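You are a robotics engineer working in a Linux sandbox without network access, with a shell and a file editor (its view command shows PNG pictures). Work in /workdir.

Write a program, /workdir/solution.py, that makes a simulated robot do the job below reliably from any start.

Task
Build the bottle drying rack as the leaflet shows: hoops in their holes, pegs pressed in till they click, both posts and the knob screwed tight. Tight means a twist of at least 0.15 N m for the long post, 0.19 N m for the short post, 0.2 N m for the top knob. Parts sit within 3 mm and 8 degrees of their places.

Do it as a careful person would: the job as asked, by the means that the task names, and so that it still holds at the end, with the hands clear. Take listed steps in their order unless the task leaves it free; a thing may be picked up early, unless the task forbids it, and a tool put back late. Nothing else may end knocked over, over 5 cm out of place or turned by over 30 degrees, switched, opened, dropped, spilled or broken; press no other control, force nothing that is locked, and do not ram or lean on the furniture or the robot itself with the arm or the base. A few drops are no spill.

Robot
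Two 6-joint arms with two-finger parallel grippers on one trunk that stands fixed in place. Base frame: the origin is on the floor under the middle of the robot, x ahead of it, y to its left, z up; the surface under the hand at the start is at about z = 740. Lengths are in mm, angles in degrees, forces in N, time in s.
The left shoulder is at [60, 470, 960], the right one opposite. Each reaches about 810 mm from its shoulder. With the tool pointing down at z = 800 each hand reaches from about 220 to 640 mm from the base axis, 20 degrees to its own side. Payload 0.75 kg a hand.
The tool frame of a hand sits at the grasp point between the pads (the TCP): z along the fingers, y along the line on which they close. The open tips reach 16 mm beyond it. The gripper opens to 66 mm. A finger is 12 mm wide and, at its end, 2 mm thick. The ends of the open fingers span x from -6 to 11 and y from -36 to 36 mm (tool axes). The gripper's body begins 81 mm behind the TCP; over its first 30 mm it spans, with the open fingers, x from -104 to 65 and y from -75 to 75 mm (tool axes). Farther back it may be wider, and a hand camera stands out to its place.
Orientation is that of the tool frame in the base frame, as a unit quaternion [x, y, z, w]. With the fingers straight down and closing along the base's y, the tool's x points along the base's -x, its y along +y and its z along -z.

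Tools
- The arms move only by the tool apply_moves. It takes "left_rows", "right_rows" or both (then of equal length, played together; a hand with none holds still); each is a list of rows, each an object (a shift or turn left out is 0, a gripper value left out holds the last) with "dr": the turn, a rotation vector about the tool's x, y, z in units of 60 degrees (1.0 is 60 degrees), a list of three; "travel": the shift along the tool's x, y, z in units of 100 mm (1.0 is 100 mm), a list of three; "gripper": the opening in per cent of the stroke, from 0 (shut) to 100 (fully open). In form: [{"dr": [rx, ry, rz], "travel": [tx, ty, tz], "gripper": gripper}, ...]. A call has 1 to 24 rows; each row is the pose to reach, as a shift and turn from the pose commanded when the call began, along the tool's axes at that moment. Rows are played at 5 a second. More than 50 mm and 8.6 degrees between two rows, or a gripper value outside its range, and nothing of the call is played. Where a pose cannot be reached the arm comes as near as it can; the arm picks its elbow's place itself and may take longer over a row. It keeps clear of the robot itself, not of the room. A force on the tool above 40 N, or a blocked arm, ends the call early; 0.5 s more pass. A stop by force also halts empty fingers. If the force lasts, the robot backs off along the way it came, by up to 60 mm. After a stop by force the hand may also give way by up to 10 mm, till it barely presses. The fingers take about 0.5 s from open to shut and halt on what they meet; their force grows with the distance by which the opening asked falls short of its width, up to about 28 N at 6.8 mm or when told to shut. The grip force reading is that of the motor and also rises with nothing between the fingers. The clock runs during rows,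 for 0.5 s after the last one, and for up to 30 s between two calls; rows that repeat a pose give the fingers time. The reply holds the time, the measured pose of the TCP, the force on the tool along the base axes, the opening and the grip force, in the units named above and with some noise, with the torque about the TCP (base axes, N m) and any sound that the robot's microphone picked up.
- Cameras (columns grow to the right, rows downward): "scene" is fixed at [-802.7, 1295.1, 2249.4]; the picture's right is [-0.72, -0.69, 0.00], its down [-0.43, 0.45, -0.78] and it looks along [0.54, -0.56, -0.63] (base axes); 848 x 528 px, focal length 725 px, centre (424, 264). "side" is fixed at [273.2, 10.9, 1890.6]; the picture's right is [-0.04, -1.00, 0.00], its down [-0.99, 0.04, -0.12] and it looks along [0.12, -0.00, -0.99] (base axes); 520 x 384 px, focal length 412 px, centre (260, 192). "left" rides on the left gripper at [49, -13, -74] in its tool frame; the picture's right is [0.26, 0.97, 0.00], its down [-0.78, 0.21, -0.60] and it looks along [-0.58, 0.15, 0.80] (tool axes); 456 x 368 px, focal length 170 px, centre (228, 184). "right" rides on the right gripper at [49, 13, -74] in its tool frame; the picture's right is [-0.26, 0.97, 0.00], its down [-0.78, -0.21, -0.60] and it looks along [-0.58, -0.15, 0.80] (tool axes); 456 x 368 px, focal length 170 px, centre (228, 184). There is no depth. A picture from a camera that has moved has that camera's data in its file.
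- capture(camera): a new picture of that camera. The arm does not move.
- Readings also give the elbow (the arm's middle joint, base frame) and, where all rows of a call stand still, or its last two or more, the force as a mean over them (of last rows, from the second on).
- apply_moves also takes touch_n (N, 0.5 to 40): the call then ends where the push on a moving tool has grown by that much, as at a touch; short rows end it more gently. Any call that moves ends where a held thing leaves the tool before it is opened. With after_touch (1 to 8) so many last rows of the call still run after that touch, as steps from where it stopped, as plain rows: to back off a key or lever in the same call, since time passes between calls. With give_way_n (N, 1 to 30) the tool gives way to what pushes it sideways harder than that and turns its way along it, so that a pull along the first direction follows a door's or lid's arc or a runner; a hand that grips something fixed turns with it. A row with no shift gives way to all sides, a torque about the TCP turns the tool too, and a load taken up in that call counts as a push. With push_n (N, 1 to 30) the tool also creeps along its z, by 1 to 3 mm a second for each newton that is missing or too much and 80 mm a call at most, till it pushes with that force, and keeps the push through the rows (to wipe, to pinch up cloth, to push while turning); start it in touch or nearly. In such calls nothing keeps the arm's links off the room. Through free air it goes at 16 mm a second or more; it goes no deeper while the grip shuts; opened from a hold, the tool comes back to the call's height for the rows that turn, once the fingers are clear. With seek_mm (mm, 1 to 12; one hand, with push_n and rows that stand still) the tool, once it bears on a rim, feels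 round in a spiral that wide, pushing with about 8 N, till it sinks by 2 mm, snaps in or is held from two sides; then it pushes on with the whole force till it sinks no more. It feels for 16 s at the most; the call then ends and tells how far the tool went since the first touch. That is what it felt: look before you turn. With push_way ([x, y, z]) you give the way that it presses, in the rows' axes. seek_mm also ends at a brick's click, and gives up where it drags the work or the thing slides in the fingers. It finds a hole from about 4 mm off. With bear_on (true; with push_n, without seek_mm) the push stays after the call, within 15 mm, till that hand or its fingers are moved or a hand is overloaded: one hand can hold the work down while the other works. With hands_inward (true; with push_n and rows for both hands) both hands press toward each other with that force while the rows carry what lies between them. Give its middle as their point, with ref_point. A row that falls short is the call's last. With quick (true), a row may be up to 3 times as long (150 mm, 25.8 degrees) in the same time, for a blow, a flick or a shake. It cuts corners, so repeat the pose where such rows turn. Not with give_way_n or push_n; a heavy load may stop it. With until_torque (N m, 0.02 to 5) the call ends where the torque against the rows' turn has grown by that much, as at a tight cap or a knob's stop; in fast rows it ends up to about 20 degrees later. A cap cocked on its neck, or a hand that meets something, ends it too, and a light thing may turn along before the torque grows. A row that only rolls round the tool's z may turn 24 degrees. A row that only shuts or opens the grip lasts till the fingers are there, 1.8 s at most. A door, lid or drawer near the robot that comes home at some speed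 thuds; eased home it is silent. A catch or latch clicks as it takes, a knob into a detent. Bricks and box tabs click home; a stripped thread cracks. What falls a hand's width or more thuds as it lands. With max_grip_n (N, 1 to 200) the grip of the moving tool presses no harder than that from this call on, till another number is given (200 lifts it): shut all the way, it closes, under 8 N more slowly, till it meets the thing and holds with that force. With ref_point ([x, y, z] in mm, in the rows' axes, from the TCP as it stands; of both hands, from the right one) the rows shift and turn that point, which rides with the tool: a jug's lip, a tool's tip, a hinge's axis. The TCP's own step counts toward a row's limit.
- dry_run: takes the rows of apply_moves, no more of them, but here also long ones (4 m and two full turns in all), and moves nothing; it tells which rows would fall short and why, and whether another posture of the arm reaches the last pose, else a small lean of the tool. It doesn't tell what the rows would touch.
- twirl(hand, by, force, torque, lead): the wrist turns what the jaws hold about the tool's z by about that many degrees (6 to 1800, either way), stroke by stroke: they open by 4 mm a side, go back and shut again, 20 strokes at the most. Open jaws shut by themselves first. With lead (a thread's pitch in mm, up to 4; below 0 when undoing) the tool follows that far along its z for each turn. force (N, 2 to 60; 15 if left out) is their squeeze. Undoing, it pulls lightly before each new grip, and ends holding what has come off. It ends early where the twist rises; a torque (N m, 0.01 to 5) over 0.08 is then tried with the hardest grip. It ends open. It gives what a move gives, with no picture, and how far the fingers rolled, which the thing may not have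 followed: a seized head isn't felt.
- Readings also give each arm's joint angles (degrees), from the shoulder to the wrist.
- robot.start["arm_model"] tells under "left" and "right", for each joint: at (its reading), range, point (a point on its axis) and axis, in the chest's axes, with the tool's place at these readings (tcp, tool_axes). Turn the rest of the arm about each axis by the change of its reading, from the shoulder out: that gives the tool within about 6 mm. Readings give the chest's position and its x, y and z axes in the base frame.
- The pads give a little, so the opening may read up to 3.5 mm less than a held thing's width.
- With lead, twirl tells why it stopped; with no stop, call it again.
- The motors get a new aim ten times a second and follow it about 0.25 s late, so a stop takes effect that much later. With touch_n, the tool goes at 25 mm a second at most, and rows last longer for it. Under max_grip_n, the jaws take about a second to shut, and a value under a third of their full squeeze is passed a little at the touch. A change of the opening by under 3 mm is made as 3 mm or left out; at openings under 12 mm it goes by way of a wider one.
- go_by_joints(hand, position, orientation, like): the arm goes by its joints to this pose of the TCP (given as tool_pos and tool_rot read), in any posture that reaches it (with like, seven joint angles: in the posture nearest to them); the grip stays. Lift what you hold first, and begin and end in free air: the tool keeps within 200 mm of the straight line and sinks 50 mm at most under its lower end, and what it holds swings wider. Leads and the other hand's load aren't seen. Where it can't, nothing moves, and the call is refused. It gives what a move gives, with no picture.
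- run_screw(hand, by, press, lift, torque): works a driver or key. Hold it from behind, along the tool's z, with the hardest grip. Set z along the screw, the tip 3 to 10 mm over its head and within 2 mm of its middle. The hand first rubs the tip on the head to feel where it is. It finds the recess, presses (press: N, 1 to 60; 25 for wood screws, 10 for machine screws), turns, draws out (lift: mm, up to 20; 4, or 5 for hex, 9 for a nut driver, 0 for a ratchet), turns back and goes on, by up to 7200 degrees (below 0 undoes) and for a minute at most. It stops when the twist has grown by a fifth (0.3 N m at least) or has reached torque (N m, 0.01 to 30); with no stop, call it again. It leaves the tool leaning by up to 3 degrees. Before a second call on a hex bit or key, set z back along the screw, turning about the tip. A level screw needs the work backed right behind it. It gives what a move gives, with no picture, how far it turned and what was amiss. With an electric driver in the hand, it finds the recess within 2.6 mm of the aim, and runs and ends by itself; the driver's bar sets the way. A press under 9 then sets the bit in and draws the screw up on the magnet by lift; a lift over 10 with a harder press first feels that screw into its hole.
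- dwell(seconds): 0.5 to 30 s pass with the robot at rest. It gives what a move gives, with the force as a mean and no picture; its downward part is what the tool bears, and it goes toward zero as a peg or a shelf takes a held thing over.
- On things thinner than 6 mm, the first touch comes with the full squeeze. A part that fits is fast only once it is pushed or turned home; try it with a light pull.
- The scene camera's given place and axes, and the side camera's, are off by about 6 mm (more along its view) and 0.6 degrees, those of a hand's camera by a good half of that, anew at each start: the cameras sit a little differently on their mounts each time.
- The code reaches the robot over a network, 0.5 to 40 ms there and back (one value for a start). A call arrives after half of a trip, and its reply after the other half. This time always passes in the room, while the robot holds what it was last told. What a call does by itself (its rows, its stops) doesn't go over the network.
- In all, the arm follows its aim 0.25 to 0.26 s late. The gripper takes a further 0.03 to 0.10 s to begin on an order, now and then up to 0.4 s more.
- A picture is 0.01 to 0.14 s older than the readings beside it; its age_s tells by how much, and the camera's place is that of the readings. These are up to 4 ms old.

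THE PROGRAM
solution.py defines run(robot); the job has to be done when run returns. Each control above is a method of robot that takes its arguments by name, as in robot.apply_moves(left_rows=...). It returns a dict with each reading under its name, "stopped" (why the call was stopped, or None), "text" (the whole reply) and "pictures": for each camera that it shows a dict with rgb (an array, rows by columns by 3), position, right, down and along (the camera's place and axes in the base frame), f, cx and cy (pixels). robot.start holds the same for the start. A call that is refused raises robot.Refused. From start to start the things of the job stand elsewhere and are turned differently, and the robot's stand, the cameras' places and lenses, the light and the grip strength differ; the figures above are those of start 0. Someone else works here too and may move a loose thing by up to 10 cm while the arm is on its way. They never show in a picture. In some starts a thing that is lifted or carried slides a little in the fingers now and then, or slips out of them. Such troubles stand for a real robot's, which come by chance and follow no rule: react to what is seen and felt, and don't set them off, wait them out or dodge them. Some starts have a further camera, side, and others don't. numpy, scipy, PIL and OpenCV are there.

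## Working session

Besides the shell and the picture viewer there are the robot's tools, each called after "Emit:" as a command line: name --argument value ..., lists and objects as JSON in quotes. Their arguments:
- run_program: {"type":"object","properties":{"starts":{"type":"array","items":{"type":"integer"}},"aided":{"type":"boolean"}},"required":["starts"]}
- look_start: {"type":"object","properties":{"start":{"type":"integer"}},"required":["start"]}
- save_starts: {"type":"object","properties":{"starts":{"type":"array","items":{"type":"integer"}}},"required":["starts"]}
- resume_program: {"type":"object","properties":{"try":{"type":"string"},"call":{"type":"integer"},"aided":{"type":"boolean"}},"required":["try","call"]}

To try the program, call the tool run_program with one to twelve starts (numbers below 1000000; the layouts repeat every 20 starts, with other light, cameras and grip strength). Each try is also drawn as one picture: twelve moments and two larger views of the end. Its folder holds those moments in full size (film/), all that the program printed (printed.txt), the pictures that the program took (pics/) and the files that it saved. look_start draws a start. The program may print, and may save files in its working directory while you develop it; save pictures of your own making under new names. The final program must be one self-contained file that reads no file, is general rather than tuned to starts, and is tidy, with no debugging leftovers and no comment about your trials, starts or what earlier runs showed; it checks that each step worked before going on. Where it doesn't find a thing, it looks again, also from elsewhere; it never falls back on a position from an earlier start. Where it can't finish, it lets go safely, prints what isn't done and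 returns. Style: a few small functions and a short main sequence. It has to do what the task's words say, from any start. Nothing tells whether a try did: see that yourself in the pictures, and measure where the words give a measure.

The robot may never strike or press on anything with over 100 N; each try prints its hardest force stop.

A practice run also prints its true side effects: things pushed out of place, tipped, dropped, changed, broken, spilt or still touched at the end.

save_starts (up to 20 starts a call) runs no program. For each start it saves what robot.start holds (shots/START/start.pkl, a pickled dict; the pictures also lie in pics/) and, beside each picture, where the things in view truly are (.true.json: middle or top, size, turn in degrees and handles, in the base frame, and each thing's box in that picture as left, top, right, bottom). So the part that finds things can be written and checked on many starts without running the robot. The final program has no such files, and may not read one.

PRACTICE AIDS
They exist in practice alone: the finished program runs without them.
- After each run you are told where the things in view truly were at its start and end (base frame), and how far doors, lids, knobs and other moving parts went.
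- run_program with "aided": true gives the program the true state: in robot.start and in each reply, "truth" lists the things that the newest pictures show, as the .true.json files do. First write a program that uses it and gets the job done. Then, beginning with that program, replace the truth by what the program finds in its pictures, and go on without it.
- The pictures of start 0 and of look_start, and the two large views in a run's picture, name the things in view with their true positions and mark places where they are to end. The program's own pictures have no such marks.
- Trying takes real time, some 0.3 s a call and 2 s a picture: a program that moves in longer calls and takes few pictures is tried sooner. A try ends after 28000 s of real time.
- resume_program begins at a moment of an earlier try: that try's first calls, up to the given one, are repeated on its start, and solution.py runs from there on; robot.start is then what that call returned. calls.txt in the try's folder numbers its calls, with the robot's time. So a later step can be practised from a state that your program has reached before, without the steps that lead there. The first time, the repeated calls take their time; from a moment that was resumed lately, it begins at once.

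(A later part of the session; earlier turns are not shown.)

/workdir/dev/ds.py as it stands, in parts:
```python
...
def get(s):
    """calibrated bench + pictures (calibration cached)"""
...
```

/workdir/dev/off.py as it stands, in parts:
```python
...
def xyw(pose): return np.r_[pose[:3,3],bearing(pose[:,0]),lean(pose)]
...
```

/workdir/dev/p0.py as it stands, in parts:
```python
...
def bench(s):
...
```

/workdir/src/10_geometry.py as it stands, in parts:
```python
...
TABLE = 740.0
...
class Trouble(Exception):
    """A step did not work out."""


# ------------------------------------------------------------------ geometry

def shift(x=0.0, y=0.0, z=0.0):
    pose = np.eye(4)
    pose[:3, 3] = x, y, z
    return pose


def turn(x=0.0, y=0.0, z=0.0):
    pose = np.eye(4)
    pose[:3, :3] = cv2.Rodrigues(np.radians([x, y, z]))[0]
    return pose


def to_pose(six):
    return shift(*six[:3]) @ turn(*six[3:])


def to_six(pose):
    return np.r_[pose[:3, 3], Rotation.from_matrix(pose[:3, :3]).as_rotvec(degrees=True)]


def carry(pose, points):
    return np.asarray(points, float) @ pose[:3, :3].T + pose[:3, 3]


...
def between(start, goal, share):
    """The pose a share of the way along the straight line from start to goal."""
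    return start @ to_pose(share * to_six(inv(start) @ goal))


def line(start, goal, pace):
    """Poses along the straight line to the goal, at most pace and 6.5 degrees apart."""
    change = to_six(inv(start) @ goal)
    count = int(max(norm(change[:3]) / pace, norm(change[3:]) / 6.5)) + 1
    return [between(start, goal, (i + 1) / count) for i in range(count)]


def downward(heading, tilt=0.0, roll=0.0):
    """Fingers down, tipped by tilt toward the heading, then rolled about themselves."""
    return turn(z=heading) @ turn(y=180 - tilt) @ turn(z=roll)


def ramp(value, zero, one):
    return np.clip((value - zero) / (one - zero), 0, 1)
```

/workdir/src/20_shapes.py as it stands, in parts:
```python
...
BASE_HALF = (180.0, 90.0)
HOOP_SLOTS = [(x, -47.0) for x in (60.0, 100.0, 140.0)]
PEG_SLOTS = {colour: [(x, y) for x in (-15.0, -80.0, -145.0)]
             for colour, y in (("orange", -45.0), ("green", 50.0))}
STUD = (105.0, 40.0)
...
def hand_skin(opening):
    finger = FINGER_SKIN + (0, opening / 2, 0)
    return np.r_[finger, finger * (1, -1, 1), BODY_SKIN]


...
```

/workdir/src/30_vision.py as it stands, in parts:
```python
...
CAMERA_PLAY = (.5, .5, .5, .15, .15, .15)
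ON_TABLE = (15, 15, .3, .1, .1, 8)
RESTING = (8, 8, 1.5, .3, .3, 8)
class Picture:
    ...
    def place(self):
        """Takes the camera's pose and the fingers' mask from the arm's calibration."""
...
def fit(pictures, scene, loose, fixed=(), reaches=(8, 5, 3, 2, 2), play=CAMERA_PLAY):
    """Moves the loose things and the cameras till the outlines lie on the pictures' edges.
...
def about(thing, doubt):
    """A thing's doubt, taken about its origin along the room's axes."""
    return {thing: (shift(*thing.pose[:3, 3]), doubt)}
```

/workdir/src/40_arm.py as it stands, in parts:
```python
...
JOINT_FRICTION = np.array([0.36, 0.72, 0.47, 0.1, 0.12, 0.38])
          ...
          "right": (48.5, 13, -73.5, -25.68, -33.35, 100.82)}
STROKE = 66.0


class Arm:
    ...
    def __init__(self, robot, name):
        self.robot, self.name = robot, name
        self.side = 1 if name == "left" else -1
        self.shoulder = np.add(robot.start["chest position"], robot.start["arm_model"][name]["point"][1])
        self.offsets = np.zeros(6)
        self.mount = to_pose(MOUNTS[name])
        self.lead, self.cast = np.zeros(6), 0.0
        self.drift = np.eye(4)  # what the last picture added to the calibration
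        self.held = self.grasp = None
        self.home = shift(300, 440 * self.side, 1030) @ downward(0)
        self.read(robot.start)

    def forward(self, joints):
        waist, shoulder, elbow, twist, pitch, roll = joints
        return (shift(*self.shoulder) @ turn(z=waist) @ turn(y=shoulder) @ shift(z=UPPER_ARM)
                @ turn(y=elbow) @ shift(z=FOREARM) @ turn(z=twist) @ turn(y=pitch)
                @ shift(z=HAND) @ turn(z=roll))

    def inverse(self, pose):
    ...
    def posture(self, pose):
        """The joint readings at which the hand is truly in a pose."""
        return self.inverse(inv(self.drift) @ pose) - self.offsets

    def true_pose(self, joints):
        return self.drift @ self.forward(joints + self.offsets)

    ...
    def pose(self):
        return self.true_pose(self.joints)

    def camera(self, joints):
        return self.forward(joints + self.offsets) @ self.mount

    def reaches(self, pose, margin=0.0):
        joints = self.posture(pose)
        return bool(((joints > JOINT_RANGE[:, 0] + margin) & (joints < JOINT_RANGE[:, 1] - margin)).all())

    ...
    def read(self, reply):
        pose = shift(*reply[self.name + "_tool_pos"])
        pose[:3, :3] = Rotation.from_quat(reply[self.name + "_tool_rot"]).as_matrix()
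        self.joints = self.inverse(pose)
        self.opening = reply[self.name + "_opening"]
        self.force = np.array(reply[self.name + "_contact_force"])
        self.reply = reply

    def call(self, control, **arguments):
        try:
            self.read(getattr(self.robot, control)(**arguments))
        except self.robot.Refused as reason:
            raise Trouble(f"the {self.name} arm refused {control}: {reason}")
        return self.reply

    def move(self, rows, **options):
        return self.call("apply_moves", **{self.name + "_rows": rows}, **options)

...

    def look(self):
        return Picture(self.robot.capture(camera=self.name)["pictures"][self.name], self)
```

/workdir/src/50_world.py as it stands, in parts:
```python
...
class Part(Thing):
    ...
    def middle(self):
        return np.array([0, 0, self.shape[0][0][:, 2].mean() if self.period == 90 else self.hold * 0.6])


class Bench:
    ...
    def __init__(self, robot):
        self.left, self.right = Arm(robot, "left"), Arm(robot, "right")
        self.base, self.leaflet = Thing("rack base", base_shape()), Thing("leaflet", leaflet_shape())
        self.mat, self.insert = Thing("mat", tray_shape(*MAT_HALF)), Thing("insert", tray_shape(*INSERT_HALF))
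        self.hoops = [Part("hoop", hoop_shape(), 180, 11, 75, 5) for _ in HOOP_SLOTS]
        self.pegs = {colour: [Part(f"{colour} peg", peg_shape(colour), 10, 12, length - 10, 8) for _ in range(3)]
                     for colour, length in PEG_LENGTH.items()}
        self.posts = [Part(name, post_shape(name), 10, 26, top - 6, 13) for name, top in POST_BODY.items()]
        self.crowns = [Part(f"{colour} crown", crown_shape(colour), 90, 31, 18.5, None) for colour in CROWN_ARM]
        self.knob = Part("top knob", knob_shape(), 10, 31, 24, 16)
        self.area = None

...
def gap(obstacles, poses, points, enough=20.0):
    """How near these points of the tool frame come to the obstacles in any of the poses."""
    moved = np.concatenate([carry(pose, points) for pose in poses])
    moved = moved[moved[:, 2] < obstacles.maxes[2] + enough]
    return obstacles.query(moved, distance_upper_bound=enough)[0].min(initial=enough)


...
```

```bash
cd /workdir
python3 - <<'E'
p='src/40_arm.py'; s=open(p).read()
s=s.replace('''        self.lead, self.cast = np.zeros(6), 0.0
''','''        self.cast = 0.0         # the camera's colour cast
''')
s=s.replace('''        self.read(robot.start)

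''','''        self.read(robot.start)
        self.command = self.joints + self.sag(self.joints)

''')
a=s.index('    def move(self, rows'); b=s.index('    def look(self)')
s=s[:a]+'''    def move(self, steps, gripper=None):
        """Plays steps (shift and turn from the commanded pose) and keeps track of the command."""
        rows = [{"travel": (step[:3] / 100).tolist(), "dr": (step[3:] / 60).tolist()} for step in steps]
        if gripper is not None:
            rows[0]["gripper"] = 100 * min(gripper / STROKE, 1)
        self.call("apply_moves", **{self.name + "_rows": rows})
        self.command = self.inverse(self.forward(self.command) @ to_pose(steps[-1]))
        if self.reply["stopped"]:
            self.command = self.joints + self.sag(self.joints)
            raise Trouble(f"the {self.name} arm was stopped: {self.reply['stopped']}")

    @staticmethod
    def sag(joints):
        """How far the command has to lead each joint to bear the arm's weight."""
        upper, fore, hand = np.sin(np.radians(np.cumsum(joints[[1, 2, 4]])))
        return -np.array([0, 1.1 * upper + 0.5 * fore, 0.55 * fore + 0.2 * hand, 0, 0.4 * hand, 0])

    def lead(self):
        """The part of the command's lead that friction accounts for."""
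        return np.clip(self.command - self.joints - self.sag(self.joints), -JOINT_FRICTION, JOINT_FRICTION)

    def play(self, poses, gripper=None):
        """Aims at the poses in turn, leading each joint by its sag and friction."""
        joints, lead, steps = self.joints, self.lead(), []
        for first in range(0, len(poses), 24):
            origin, steps = inv(self.forward(self.command)), []
            for target in map(self.posture, poses[first:first + 24]):
                moving = abs(target - joints) > 0.06
                lead = np.where(moving, np.sign(target - joints) * JOINT_FRICTION, lead)
                joints = np.where(moving, target, joints)
                steps.append(to_six(origin @ self.forward(joints + self.sag(joints) + lead)))
            self.move(steps, gripper)

    def run(self, poses, gripper=None):
        """Goes through poses in free air and eases to a halt."""
        poses = [self.pose, *poses]
        poses[-1:] = [between(poses[-2], poses[-1], share) for share in (.65, .93, 1)]
        self.play(poses[1:], gripper)
        self.command = self.joints + self.sag(self.joints) + self.lead()

    def glide(self, goal, pace=30.0, gripper=None):
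        self.run(line(self.pose, goal, pace), gripper)

    def settle(self, goal, within=1.5, tip=0.0):
        """Goes to a pose, and again while the point that far along the fingers is off it."""
        for _ in range(5):
            self.glide(goal, pace=6)
            if norm((self.pose - goal)[:3] @ (0, 0, tip, 1) * (1, 1, 0.4)) < within:
                break

    def press(self, goal, force, done=lambda: False):
        """Pushes straight down to a pose in small steps, till that takes a force or it is done."""
        for depth in np.arange(min(self.pose[2, 3] - goal[2, 3] - 3, 30), -30, -2.5):
            self.play([shift(z=depth) @ goal] * 2)
            if done() or self.force[2] > force or self.pose[2, 3] < goal[2, 3]:
                break

    def relax(self):
        """Stops pressing."""
        self.play([self.pose] * 2)

    def roll(self, angle, feed=0.0):
        count = int(abs(angle) / 23) + 1
        steps = np.linspace(0, [0, 0, feed, 0, 0, angle], count + 1)[1:]
        self.move(steps)

    def grip(self, opening):
        self.move(np.zeros((3, 6)), opening)

'''+s[b:]
open(p,'w').write(s)
E
cat > src/60_handling.py <<'E'
# ------------------------------------------------------------------ moving among things

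IN_HAND = (2.5, .5, 2, .7, 4, .7)


def load_skin(arm, opening):
    """The surface of the hand and of what it holds, in the tool frame."""
    held = [carry(inv(arm.grasp), arm.held.skin)] if arm.held else []
    return np.concatenate([hand_skin(opening), *held])


def swing(arm, start, goal):
    """Poses on the way from start to goal by the joints."""
    first, last = arm.posture(start), arm.posture(goal)
    for count in itertools.count(int(abs(last - first).max() / 14) + 1):
        poses = [arm.true_pose(joints) for joints in np.linspace(first, last, count + 1)]
        steps = np.array([to_six(inv(a) @ b) for a, b in zip(poses, poses[1:])])
        if norm(steps[:, :3], axis=1).max() < 32 and norm(steps[:, 3:], axis=1).max() < 6.5:
            return poses[1:]


def raised(arm, pose, height):
    """The pose lifted to a height, and drawn in or out as far as the arm needs."""
    for reach in sorted(range(-200, 120, 10), key=abs):
        moved = carry(turn(z=arm.heading(pose[:3, 3])), (reach, 0, max(height - pose[2, 3], 0)))
        if arm.reaches(shift(*moved) @ pose, margin=2):
            return shift(*moved) @ pose
    return pose


def travel(bench, arm, goal, gripper=None):
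    """Goes to a pose over the lowest way that keeps clear of everything."""
    obstacles, points = bench.obstacles(arm.held), load_skin(arm, max(arm.opening, gripper or 0))[::2]
    start, ways = arm.pose, []

    def room(poses):
        lowest = min(carry(pose, points)[:, 2].min() for pose in poses)
        return min(gap(obstacles, poses, points), lowest - TABLE)

    ends = 0.8 * room([start, goal])
    for height in range(int(min(start[2, 3], goal[2, 3])), 1160, 25):
        first, last = raised(arm, start, height), raised(arm, goal, height)
        up, across, down = line(start, first, 20), swing(arm, first, last), line(last, goal, 20)
        spare = min(room(up + down) - min(ends, 10), room(across) - 16)
        ways.append((spare, up + across + down))
        if spare >= 0:
            break
    spare, poses = max(ways, key=lambda way: way[0])
    if spare < 0 and room(poses) < min(4, ends):
        raise Trouble(f"the {arm.name} arm finds no clear way")
    arm.run(poses, gripper)


def park(bench, arm):
    if norm(arm.pose[:3, 3] - arm.home[:3, 3]) > 30:
        travel(bench, arm, arm.home)


def glance(bench, arm, thing, earlier=(), reaches=(7, 5, 3, 2, 2)):
    """Measures a thing, and what the hand holds, in a new picture, which it returns."""
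    picture, scene = arm.look(), bench.scene()
    loose = about(thing, ON_TABLE if thing is bench.base else RESTING)
    if arm.held:
        loose[arm.held] = (arm.pose, IN_HAND)
    before = thing.pose
    matches = fit([*earlier, picture], scene, loose, (), reaches, STEADY)
    if matches[thing][0] < 0.45:
        thing.pose = before
        raise Moved(thing)
    if arm.held and matches[arm.held][0] > 0.4:
        arm.grasp = inv(arm.held.pose) @ arm.pose
    return picture


# ------------------------------------------------------------------ choosing grips

def grasps(part, tilts):
    """The hand's poses in a part's axes, each with a cost, the cheapest first."""
    found = []
    for tilt, flip, back in itertools.product(tilts, (0, 180), (0, 5, 10)):
        if back == 0 or tilt > 25 and part.rest:
            heading, offset = (90 if part.period == 180 else 0), (2.5 if part.period == 90 else 0)
            grasp = shift(z=part.hold) @ downward(heading, tilt, flip) @ shift(-offset, 0, -back)
            found.append(((min(tilt, 45) / 15) ** 1.5 + flip / 180 + back / 5, grasp))
    return sorted(found, key=lambda option: option[0])


def turned(part, pose):
    """All the poses in which the part looks as it does in this one."""
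    return [pose @ turn(z=angle) for angle in range(0, 360, max(part.period, 15))]


def awkwardness(arm, hand):
    _, _, elbow, twist, pitch, roll = arm.posture(hand)
    return abs(twist) / 40 + abs(roll) / 120 + 3 * ramp(pitch, 35, 12) + 3 * ramp(elbow, 45, 24)


def best_turn(arm, part, pose, grasp, room, lift):
    """The cost and the turn of a resting part for which the hand gets to it best."""
    obstacles, ground = room
    points, options, best = hand_skin(part.width + JAW_ROOM), [], (np.inf, None)
    for variant in turned(part, pose):
        hand = variant @ grasp
        if (arm.reaches(hand, 4) and (points @ hand[2, :3]).min() + hand[2, 3] > ground + 1.5
                and arm.reaches(hand @ shift(z=-30), 2) and arm.reaches(shift(z=lift) @ hand, 2)):
            options.append((awkwardness(arm, hand), variant))
    for cost, variant in sorted(options, key=lambda option: option[0]):
        if cost < best[0]:
            clear = gap(obstacles, [variant @ grasp @ shift(z=-back) for back in (0, 25, 50)], points, 14)
            if clear > 4 and cost + (14 - clear) / 2 < best[0]:
                best = cost + (14 - clear) / 2, variant
    return best


def plan(bench, arm, part, start, goals, tilts):
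    """How to take a part from start to the first goal that works: (start, grasp, goal) or None."""
    def room(pose):
        ground = bench.ground(carry(pose, part.middle))
        return bench.obstacles(part, over=ground), ground

    here = room(start)
    grips = [(cost, grasp, functools.cache(functools.partial(best_turn, arm, part, start, grasp, here, 25)))
             for cost, grasp in grasps(part, tilts)]
    for goal in goals:
        best, there = (np.inf, None), room(goal)
        for cost, grasp, take in grips:
            if cost < best[0] and cost + take()[0] < best[0]:
                effort, end = best_turn(arm, part, goal, grasp, there, 35)
                if cost + take()[0] + effort < best[0]:
                    best = cost + take()[0] + effort, (take()[1], grasp, end)
        if best[1]:
            return best[1]
    return None
E
python3 - <<'E'
p='/workdir/src/10_geometry.py'; s=open(p).read()
s=s.replace('''    """A step did not work out."""
''','''    """A step did not work out."""


class Moved(Trouble):
    """A thing is not where it was last seen."""

    def __init__(self, thing):
        super().__init__(f"the {thing} is not where it was seen")
        self.thing = thing
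''')
open(p,'w').write(s)
p='/workdir/src/30_vision.py'; s=open(p).read()
s=s.replace('''ON_TABLE = (''','''STEADY = (.2, .2, .2, .05, .05, .05)
ON_TABLE = (''')
open(p,'w').write(s)
p='/workdir/src/40_arm.py'; s=open(p).read()
s=s.replace('''        self.drift = np.eye(4)  # what the last picture added to the calibration
''','').replace('self.inverse(inv(self.drift) @ pose)','self.inverse(pose)').replace('self.drift @ self.forward','self.forward')
s=s.replace('return self.forward(joints + self.offsets) @ self.mount','return self.true_pose(joints) @ self.mount')
s=s.replace('STROKE = 66.0\n','STROKE = 66.0\nJAW_ROOM = 16.0\n')
open(p,'w').write(s)
p='/workdir/src/50_world.py'; s=open(p).read()
s=s.replace('top - 6, 13)','top - 8, 13)').replace('10, 31, 24, 16)','10, 32, 25, 16)')
s=s.replace('''self.shape[0][0][:, 2].mean() if self.period == 90 else self.hold * 0.6''','''HUB / 2 if self.period == 90 else self.hold * 0.6''')
open(p,'w').write(s)
E
cat > src/65_base.py <<'E'


# ------------------------------------------------------------------ drawing the base within reach
# Places on the table are complex numbers here; the base's pose is (centre, facing).

PIVOT = 140.0  # the radius of gyration of the base's friction
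CELL = 4.0


def flat(points):
    points = np.asarray(points, float)
    return points[..., 0] + 1j * points[..., 1]


def overreach(bench, centre, facing):
    """How far the hoops' slots, the pegs' slots and the stud lie beyond easy reach."""
    def distance(arm, place):
        return abs(centre + facing * place - flat(arm.shoulder))

    hoops = [np.minimum(*(distance(bench.left, flat(slot) + tilt) for tilt in (60j, -60j))) - 570
             for slot in HOOP_SLOTS]
    pegs = [distance(bench.left, flat(slot)) - 635 for slots in PEG_SLOTS.values() for slot in slots]
    return np.maximum([np.max(hoops, 0), np.max(pegs, 0), 2 * (distance(bench.right, flat(STUD)) - 525)], 0)


def free_space(bench):
    """A function that tells how far the base's outline is from other things and the table's edge."""
    taken = np.ones((400, 250), np.uint8)
    taken[:, :int(bench.area[0] / CELL)] = 0
    for thing in bench.scene(bench.base, *(part for part in bench.parts if part.seat is not None)):
        points = carry(thing.pose, thing.skin)
        cells = np.int32(np.round((points[points[:, 2] < TABLE + 60, :2] + (0, 800)) / CELL))
        if len(cells):
            cv2.fillConvexPoly(taken, cv2.convexHull(cells), 0)
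    space = (cv2.distanceTransform(taken, cv2.DIST_L2, 5) - cv2.distanceTransform(1 - taken, cv2.DIST_L2, 5)) * CELL
    corners = flat([(1, 1), (-1, 1), (-1, -1), (1, -1)] * np.array(BASE_HALF))
    rim = np.concatenate([np.linspace(a, b, int(abs(b - a) / 20), endpoint=False)
                          for a, b in zip(corners, np.roll(corners, 1))])

    def clearance(centre, facing):
        cells = (centre[..., None] + facing[..., None] * rim + 800j) / CELL + (.5 + .5j)
        return space[np.int32(cells.imag).clip(0, 399), np.int32(cells.real).clip(0, 249)].min(-1)

    return clearance


def pulled(centre, facing, handle, move):
    """The base's pose after a point of it has been drawn along a straight line."""
    angle = np.angle(facing * handle / move)
    swung = 2 * np.arctan(np.tan(angle / 2) * np.exp(-abs(move * handle) / (PIVOT ** 2 + abs(handle) ** 2)))
    after = facing * np.exp(1j * (swung - angle))
    return centre + move + (facing - after) * handle, after


def free_handles(bench):
    """The empty sockets and the stud."""
    places = [(x, y + side) for x, y in HOOP_SLOTS[::2] for side in (-25, 25)]
    places += [*PEG_SLOTS["orange"], *PEG_SLOTS["green"], STUD]
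    seats = [part.seat[:2, 3] for part in bench.parts if part.seat is not None]
    return flat([place for place in places if all(norm(seat - place) > 30 for seat in seats)])


def best_pulls(bench, stage):
    """Looks a few pulls ahead. Returns the first pulls (handle, move) that help, best first."""
    def cost(centre, facing):
        strain = overreach(bench, centre, facing)
        return strain[stage] + 0.25 * strain[stage + 1:].sum(0)

    clearance, handles = free_space(bench), free_handles(bench)[:, None, None]
    moves = np.exp(1j * np.radians(np.arange(0, 360, 15)))[:, None] * np.arange(12, 170, 12)
    centre, facing = flat([bench.base.place]), flat([bench.base.pose[:, 0]])
    now, firsts, found = cost(centre, facing)[0], None, {}
    for depth in range(1, 5):
        centre, facing = centre[:, None, None, None], facing[:, None, None, None]
        margin = np.minimum(clearance(centre, facing) - 2, 14)
        grips = centre + facing * handles + np.stack([0 * moves, moves])[:, None, None]
        reach = np.min([abs(grips - flat(arm.shoulder)).max(0) for arm in (bench.left, bench.right)], 0)
        centre, facing = pulled(centre, facing, handles, moves)
        clear = np.logical_and.accumulate((clearance(centre, facing) >= margin) & (reach < 660), axis=-1)
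        node, handle, way, length = np.nonzero(clear & (abs(moves) > 20))
        centre, facing = centre[node, handle, way, length], facing[node, handle, way, length]
        firsts = np.c_[handles[handle, 0, 0], moves[way, length]] if firsts is None else firsts[node]
        costs = cost(centre, facing) + 5 * depth + abs(firsts[:, 1]) / 100
        order = np.argsort(costs)
        for index in order[:300]:
            if costs[index] < min(now, found.get(tuple(firsts[index]), now)):
                found[tuple(firsts[index])] = costs[index]
        if len(order) == 0 or costs[order[0]] < 5 * depth + 6:
            break
        kinds = np.c_[centre.real // 40, centre.imag // 40, np.angle(facing, True) // 12][order]
        keep = order[np.sort(np.unique(kinds, axis=0, return_index=True)[1])[:30]]
        centre, facing, firsts = centre[keep], facing[keep], firsts[keep]
    return sorted(found, key=found.get)
E
python3 dev/build.py; cd dev; cat > p1.py <<'E'
from p0 import *
for s in map(int,sys.argv[1:]):
    B=bench(s); out=''; t0=time.time()
    for part in (B.knob,B.posts[1]):
        if part.place[1]>B.mat.place[1]+110: part.pose=None
    for stage,(parts,slots) in enumerate(((B.hoops,HOOP_SLOTS),(B.pegs['orange']+B.pegs['green'],PEG_SLOTS['orange']+PEG_SLOTS['green']),([],[]))):
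        n=0
        while n<8:
            c,u=flat([B.base.place]),flat([B.base.pose[:,0]])
            if overreach(B,c,u)[stage][0]<=0: break
            pl=best_pulls(B,stage)
            if not pl: break
            c,u=pulled(c,u,*pl[0]); B.base.pose=shift(c[0].real,c[0].imag,740)@turn(z=np.angle(u[0],1)); n+=1
        c,u=flat([B.base.place]),flat([B.base.pose[:,0]])
        out+=' | %d pulls %s over %.0f'%(n,xyw(B.base.pose)[[0,1,3]].round().astype(int),overreach(B,c,u)[stage][0])
        for p,sl in zip(parts,slots): p.seat=shift(*sl,18)
    print('%2d'%s,out,round(time.time()-t0),flush=True)
E
(OMP_NUM_THREADS=1 python3 p1.py 0 1 2 3 4 5 6 7 8 9 > /tmp/a.txt &  OMP_NUM_THREADS=1 python3 p1.py 10 11 12 13 14 15 16 17 18 19 > /tmp/b.txt; wait); cat /tmp/a.txt /tmp/b.txt | sed 's/  */ /g'
```

```text
 0 | 2 pulls [ 441 17 -119] over 0 | 0 pulls [ 441 17 -119] over 0 | 0 pulls [ 441 17 -119] over 0 0
 1 | 1 pulls [ 458 60 -114] over 0 | 0 pulls [ 458 60 -114] over 0 | 0 pulls [ 458 60 -114] over 94 1
 2 | 4 pulls [ 378 -42 -126] over 11 | 0 pulls [ 378 -42 -126] over 9 | 0 pulls [ 378 -42 -126] over 0 2
 3 | 2 pulls [477 -33 147] over 0 | 5 pulls [372 -53 -99] over 0 | 0 pulls [372 -53 -99] over 0 2
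 4 | 1 pulls [357 52 -98] over 0 | 0 pulls [357 52 -98] over 0 | 0 pulls [357 52 -98] over 0 0
 5 | 0 pulls [ 463 -14 -178] over 0 | 4 pulls [383 -42 -99] over 0 | 0 pulls [383 -42 -99] over 0 1
 6 | 2 pulls [ 445 -6 -127] over 0 | 1 pulls [ 410 -14 -112] over 0 | 0 pulls [ 410 -14 -112] over 0 1
 7 | 2 pulls [ 445 -22 -132] over 0 | 2 pulls [368 -57 -94] over 0 | 0 pulls [368 -57 -94] over 0 1
 8 | 3 pulls [ 491 -52 -165] over 0 | 5 pulls [ 389 -100 -89] over 37 | 0 pulls [ 389 -100 -89] over 0 3
 9 | 3 pulls [ 447 -37 -139] over 0 | 3 pulls [ 385 -39 -103] over 0 | 0 pulls [ 385 -39 -103] over 0 1
10 | 1 pulls [ 386 4 -117] over 0 | 0 pulls [ 386 4 -117] over 0 | 0 pulls [ 386 4 -117] over 0 0
11 | 1 pulls [337 61 -98] over 0 | 0 pulls [337 61 -98] over 0 | 0 pulls [337 61 -98] over 0 0
12 | 1 pulls [ 379 -10 -119] over 4 | 0 pulls [ 379 -10 -119] over 0 | 0 pulls [ 379 -10 -119] over 0 0
13 | 2 pulls [ 371 -24 -124] over 0 | 0 pulls [ 371 -24 -124] over 0 | 0 pulls [ 371 -24 -124] over 0 0
14 | 1 pulls [ 453 42 -112] over 0 | 0 pulls [ 453 42 -112] over 0 | 2 pulls [ 455 11 -112] over 26 1
15 | 2 pulls [ 411 24 -114] over 0 | 0 pulls [ 411 24 -114] over 0 | 0 pulls [ 411 24 -114] over 0 0
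16 | 3 pulls [ 494 -14 -137] over 0 | 2 pulls [ 433 -1 -102] over 0 | 1 pulls [ 434 -25 -102] over 0 1
17 | 3 pulls [ 392 -49 -137] over 0 | 2 pulls [ 352 -61 -110] over 0 | 0 pulls [ 352 -61 -110] over 0 2
18 | 1 pulls [ 349 37 -103] over 0 | 0 pulls [ 349 37 -103] over 0 | 0 pulls [ 349 37 -103] over 0 0
19 | 2 pulls [ 442 -2 -126] over 0 | 1 pulls [ 413 -9 -114] over 0 | 0 pulls [ 413 -9 -114] over 0 0
```

```bash
cd /workdir && ls && ls src dev runs && wc -l src/*.py
```

```text
dev
pics
runs
shots
solution.py
src
start0
view
dev:
armdata.pkl
build.py
cache
dims.py
ds.py
g0.py
g1.py
g2.py
g3.py
g4.py
g5.py
g6.py
g7.py
g8.py
head0.py
hooks.py
k0.py
k1.py
k2.py
lib.py
mont.py
mounts.pkl
o1.py
o10.py
o11.py
o12.py
o13.py
o2.py
o3.py
o4.py
o5.py
o6.py
o7.py
o8.py
o9.py
off.py
p0.py
p1.py
s1.py
s2.py
s3.py
summ.py
t.py
t_e1.py
t_e2.py
t_e3.py
t_e4.py
t_m1.py
t_m2.py
t_servo.py
t_servo2.py
t_survey.py
v0.py

runs:
002_start17
003_start0
004_start13
004_start4
005_start1
006_start1
007_start0
007_start2
007_start3
007_start4
007_start5
007_start6
007_start7
007_start8
008_start4
009_start4
010_start4
011_start4
012_start4
013_start1
013_start10
013_start11
013_start12
013_start13
013_start14
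013_start15
013_start16
013_start17
013_start18
013_start19
013_start9

src:
10_geometry.py
20_shapes.py
30_vision.py
35_search.py
40_arm.py
45_calibration.py
50_world.py
60_handling.py
65_base.py
   93 src/10_geometry.py
  145 src/20_shapes.py
  208 src/30_vision.py
   67 src/35_search.py
  151 src/40_arm.py
   88 src/45_calibration.py
  153 src/50_world.py
  133 src/60_handling.py
   93 src/65_base.py
 1131 total
```

```bash
cd /workdir && cat src/00* src/10_geometry.py src/20_shapes.py
```

```text
"""Builds the bottle drying rack: hoops, pegs, then the tower of posts, crowns and knob.

Each arm first calibrates itself on the rack base. Things are found by their colours and
measured by fitting the outlines of simple models to the hand cameras' pictures.
Lengths are in mm, angles in degrees, poses are 4 x 4 matrices.
"""
import copy
import functools
import itertools

import cv2
import numpy as np
from numpy.linalg import inv, norm
from scipy.optimize import least_squares
from scipy.spatial import ConvexHull, cKDTree
from scipy.spatial.transform import Rotation

TABLE = 740.0
UP = np.array([0.0, 0.0, 1.0])


class Trouble(Exception):
    """A step did not work out."""


class Moved(Trouble):
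    """A thing is not where it was last seen."""

    def __init__(self, thing):
        super().__init__(f"the {thing} is not where it was seen")
        self.thing = thing


# ------------------------------------------------------------------ geometry

def shift(x=0.0, y=0.0, z=0.0):
    pose = np.eye(4)
    pose[:3, 3] = x, y, z
    return pose


def turn(x=0.0, y=0.0, z=0.0):
    pose = np.eye(4)
    pose[:3, :3] = cv2.Rodrigues(np.radians([x, y, z]))[0]
    return pose


def to_pose(six):
    return shift(*six[:3]) @ turn(*six[3:])


def to_six(pose):
    return np.r_[pose[:3, 3], Rotation.from_matrix(pose[:3, :3]).as_rotvec(degrees=True)]


def carry(pose, points):
    return np.asarray(points, float) @ pose[:3, :3].T + pose[:3, 3]


def bearing(vector):
    return np.degrees(np.arctan2(vector[1], vector[0]))


def lean(pose):
    """The angle between a pose's z axis and the vertical."""
    return np.degrees(np.arccos(np.clip(pose[2, 2], -1, 1)))


def wrap(angle, period=360):
    return (angle + period / 2) % period - period / 2


def between(start, goal, share):
    """The pose a share of the way along the straight line from start to goal."""
    return start @ to_pose(share * to_six(inv(start) @ goal))


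def line(start, goal, pace):
    """Poses along the straight line to the goal, at most pace and 6.5 degrees apart."""
    change = to_six(inv(start) @ goal)
    count = int(max(norm(change[:3]) / pace, norm(change[3:]) / 6.5)) + 1
    return [between(start, goal, (i + 1) / count) for i in range(count)]


def downward(heading, tilt=0.0, roll=0.0):
    """Fingers down, tipped by tilt toward the heading, then rolled about themselves."""
    return turn(z=heading) @ turn(y=180 - tilt) @ turn(z=roll)


def ramp(value, zero, one):
    return np.clip((value - zero) / (one - zero), 0, 1)


# ------------------------------------------------------------------ shapes
# A shape is a list of convex pieces, each (corner points, colour).

FLAT = ("white", "slate", "paper")
PLAIN = ("grey", "steel")
FLOOR, RIM, SOCKET_TOP = 18.0, 22.4, 30.0
BASE_HALF = (180.0, 90.0)
HOOP_SLOTS = [(x, -47.0) for x in (60.0, 100.0, 140.0)]
PEG_SLOTS = {colour: [(x, y) for x in (-15.0, -80.0, -145.0)]
             for colour, y in (("orange", -45.0), ("green", 50.0))}
STUD = (105.0, 40.0)
PIN = 12.0
PEG_LENGTH = {"orange": 87.0, "green": 142.0}
POST_BODY = {"long post": 95.0, "short post": 55.0}
STUD_LENGTH = 24.0
HUB = 14.0
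CROWN_ARM = {"yellow": (38.4, 52.6), "blue": (25.1, 38.5)}
MAT_HALF, INSERT_HALF = (126.5, 118.5), (108.5, 126.5)


def rod(start, end, radius, end_radius=None, sides=24):
    start, end = np.array(start, float), np.array(end, float)
    axis = (end - start) / norm(end - start)
    first = np.cross(axis, [1, 0, 0] if abs(axis[0]) < 0.9 else [0, 1, 0])
    first /= norm(first)
    angles = np.linspace(0, 2 * np.pi, sides, endpoint=False)
    ring = np.outer(np.cos(angles), first) + np.outer(np.sin(angles), np.cross(axis, first))
    return np.r_[start + radius * ring, end + (end_radius or radius) * ring]


def lathe(profile, at=(0.0, 0.0)):
    """The corner points of an upright round piece with these (height, radius) pairs."""
    return np.concatenate([rod((*at, z), (*at, z + 1), radius)[:24] for z, radius in profile])


def block(x, y, z):
    return np.array(list(itertools.product(x, y, z)), float)


def tube(points, radius, colour):
    return [(rod(a, b, radius, sides=12), colour) for a, b in zip(points, points[1:])]


def base_shape():
    tray = np.r_[block((-180, 180), (-90, 90), (6, FLOOR)), block((-179, 179), (-89, 89), [RIM])]
    sockets = [((x, y + side), "teal") for x, y in HOOP_SLOTS for side in (-25, 25)]
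    sockets += [(at, colour) for colour, slots in PEG_SLOTS.items() for at in slots]
    return [(tray, "white")] + [(lathe([(FLOOR, 8.8), (SOCKET_TOP, 8.8)], at), colour)
                                for at, colour in sockets]


def tray_shape(half_x, half_y):
    corners = itertools.product((12 - half_x, half_x - 12), (12 - half_y, half_y - 12))
    return [(np.concatenate([lathe([(2, 12), (9, 12)], at) for at in corners]), "slate")]


def hoop_shape():
    grip = np.r_[block((-5.5, 5.5), (-11, 11), (62, 73)), block((-4.5, 4.5), (-12, 12), (61, 74))]
    pieces = [(grip, "teal")]
    for side in (-1, 1):
        bend = [(0, side * (13.5 + 11.5 * np.cos(a)), 57.5 + 11.5 * np.sin(a))
                for a in np.radians([0, 30, 60, 90])]
        pieces += tube([(0, side * 25, 0), (0, side * 25, PIN + 1), *bend, (0, side * 10, 69)], 3.3, "teal")
    return pieces


def peg_shape(colour):
    dome = [(PEG_LENGTH[colour] - 6 + 6 * np.sin(a), 5.9 * np.cos(a)) for a in (0, .5, 1, 1.4)]
    return [(lathe([(PIN + 3, 6.15)] + dome), colour), (lathe([(PIN, 8.95), (PIN + 3, 8.95)]), colour),
            (lathe([(0, 2.6), (1.5, 3.9), (PIN, 3.9)]), colour)]


def post_shape(name):
    top = POST_BODY[name]
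    return [(lathe([(0, 13), (top, 13)]), "grey"),
            (lathe([(top, 4.2), (top + STUD_LENGTH, 4.2)]), "steel")]


def crown_shape(colour):
    knee, tip = CROWN_ARM[colour]
    pieces = [(lathe([(0, 15.8), (HUB, 15.8)]), colour)]
    for angle in (45, 135, 225, 315):
        arm = carry(turn(z=angle), [(12, 0, 6), (knee, 0, 7), (tip, 0, 30)])
        pieces += tube(arm, 3.2, colour)
    return pieces


def knob_shape():
    return [(lathe([(0, 16), (26, 16), (32, 11)]), "glossy teal")]


def leaflet_shape():
    return [(np.r_[block((0, 3), (-210, 210), [3]), block((150, 153), (-210, 210), [310])], "paper")]


def skin(pieces, spacing):
    """Points all over the surfaces of convex pieces."""
    found = []
    for points in pieces:
        count = int(norm(np.ptp(points, axis=0)) / spacing) + 1
        first, second = np.triu_indices(count + 1)
        weights = np.c_[first, second - first, count - second] / count
        found.append((weights @ points[ConvexHull(points, qhull_options="QJ").simplices]).reshape(-1, 3))
    found = np.concatenate(found)
    return found[np.unique(np.round(found / spacing) @ (1e6, 1e3, 1), return_index=True)[1]]


def finger_pieces(opening):
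    """The wedges of the two fingers, then their roots, in the tool frame."""
    wedge = np.r_[block((8.1, -1.8), (0.1, 1.9), [15.9]), block([18.6], (6.6, 24.5), [-36]),
                  block([-20.1], (5.1, 16), [-36])]
    knuckle = np.r_[wedge[4:], block((27, -29), (7, 30), (-44, -60))]
    root = block((20, -29), (8, 30), (-58, -76))
    return [(piece + [0, opening / 2, 0]) * [1, side, 1]
            for piece in (wedge, knuckle, root) for side in (-1, 1)]


FINGER_SKIN = np.r_[skin(finger_pieces(0)[1:2], 3), skin(finger_pieces(0)[3::2], 8)]
BODY_SKIN = skin([block((-104, 65), (-75, 75), (-81, -111)), block((25, 78), (-38, 38), (-58, -81)),
                  block((-45, 45), (-45, 45), (-111, -240))], 10)


def hand_skin(opening):
    finger = FINGER_SKIN + (0, opening / 2, 0)
    return np.r_[finger, finger * (1, -1, 1), BODY_SKIN]


class Thing:
    """Something on the table. Its pose is None until it is found."""

    def __init__(self, name, shape, pose=None):
        self.name, self.shape, self.pose = name, shape, pose

    def skin(self):
        return np.concatenate([skin([points], 6 if colour in FLAT else 3) for points, colour in self.shape])

    @property
    def place(self):
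        return self.pose[:3, 3]

    def __repr__(self):
        return self.name

cat: 'src/00*': No such file or directory
```

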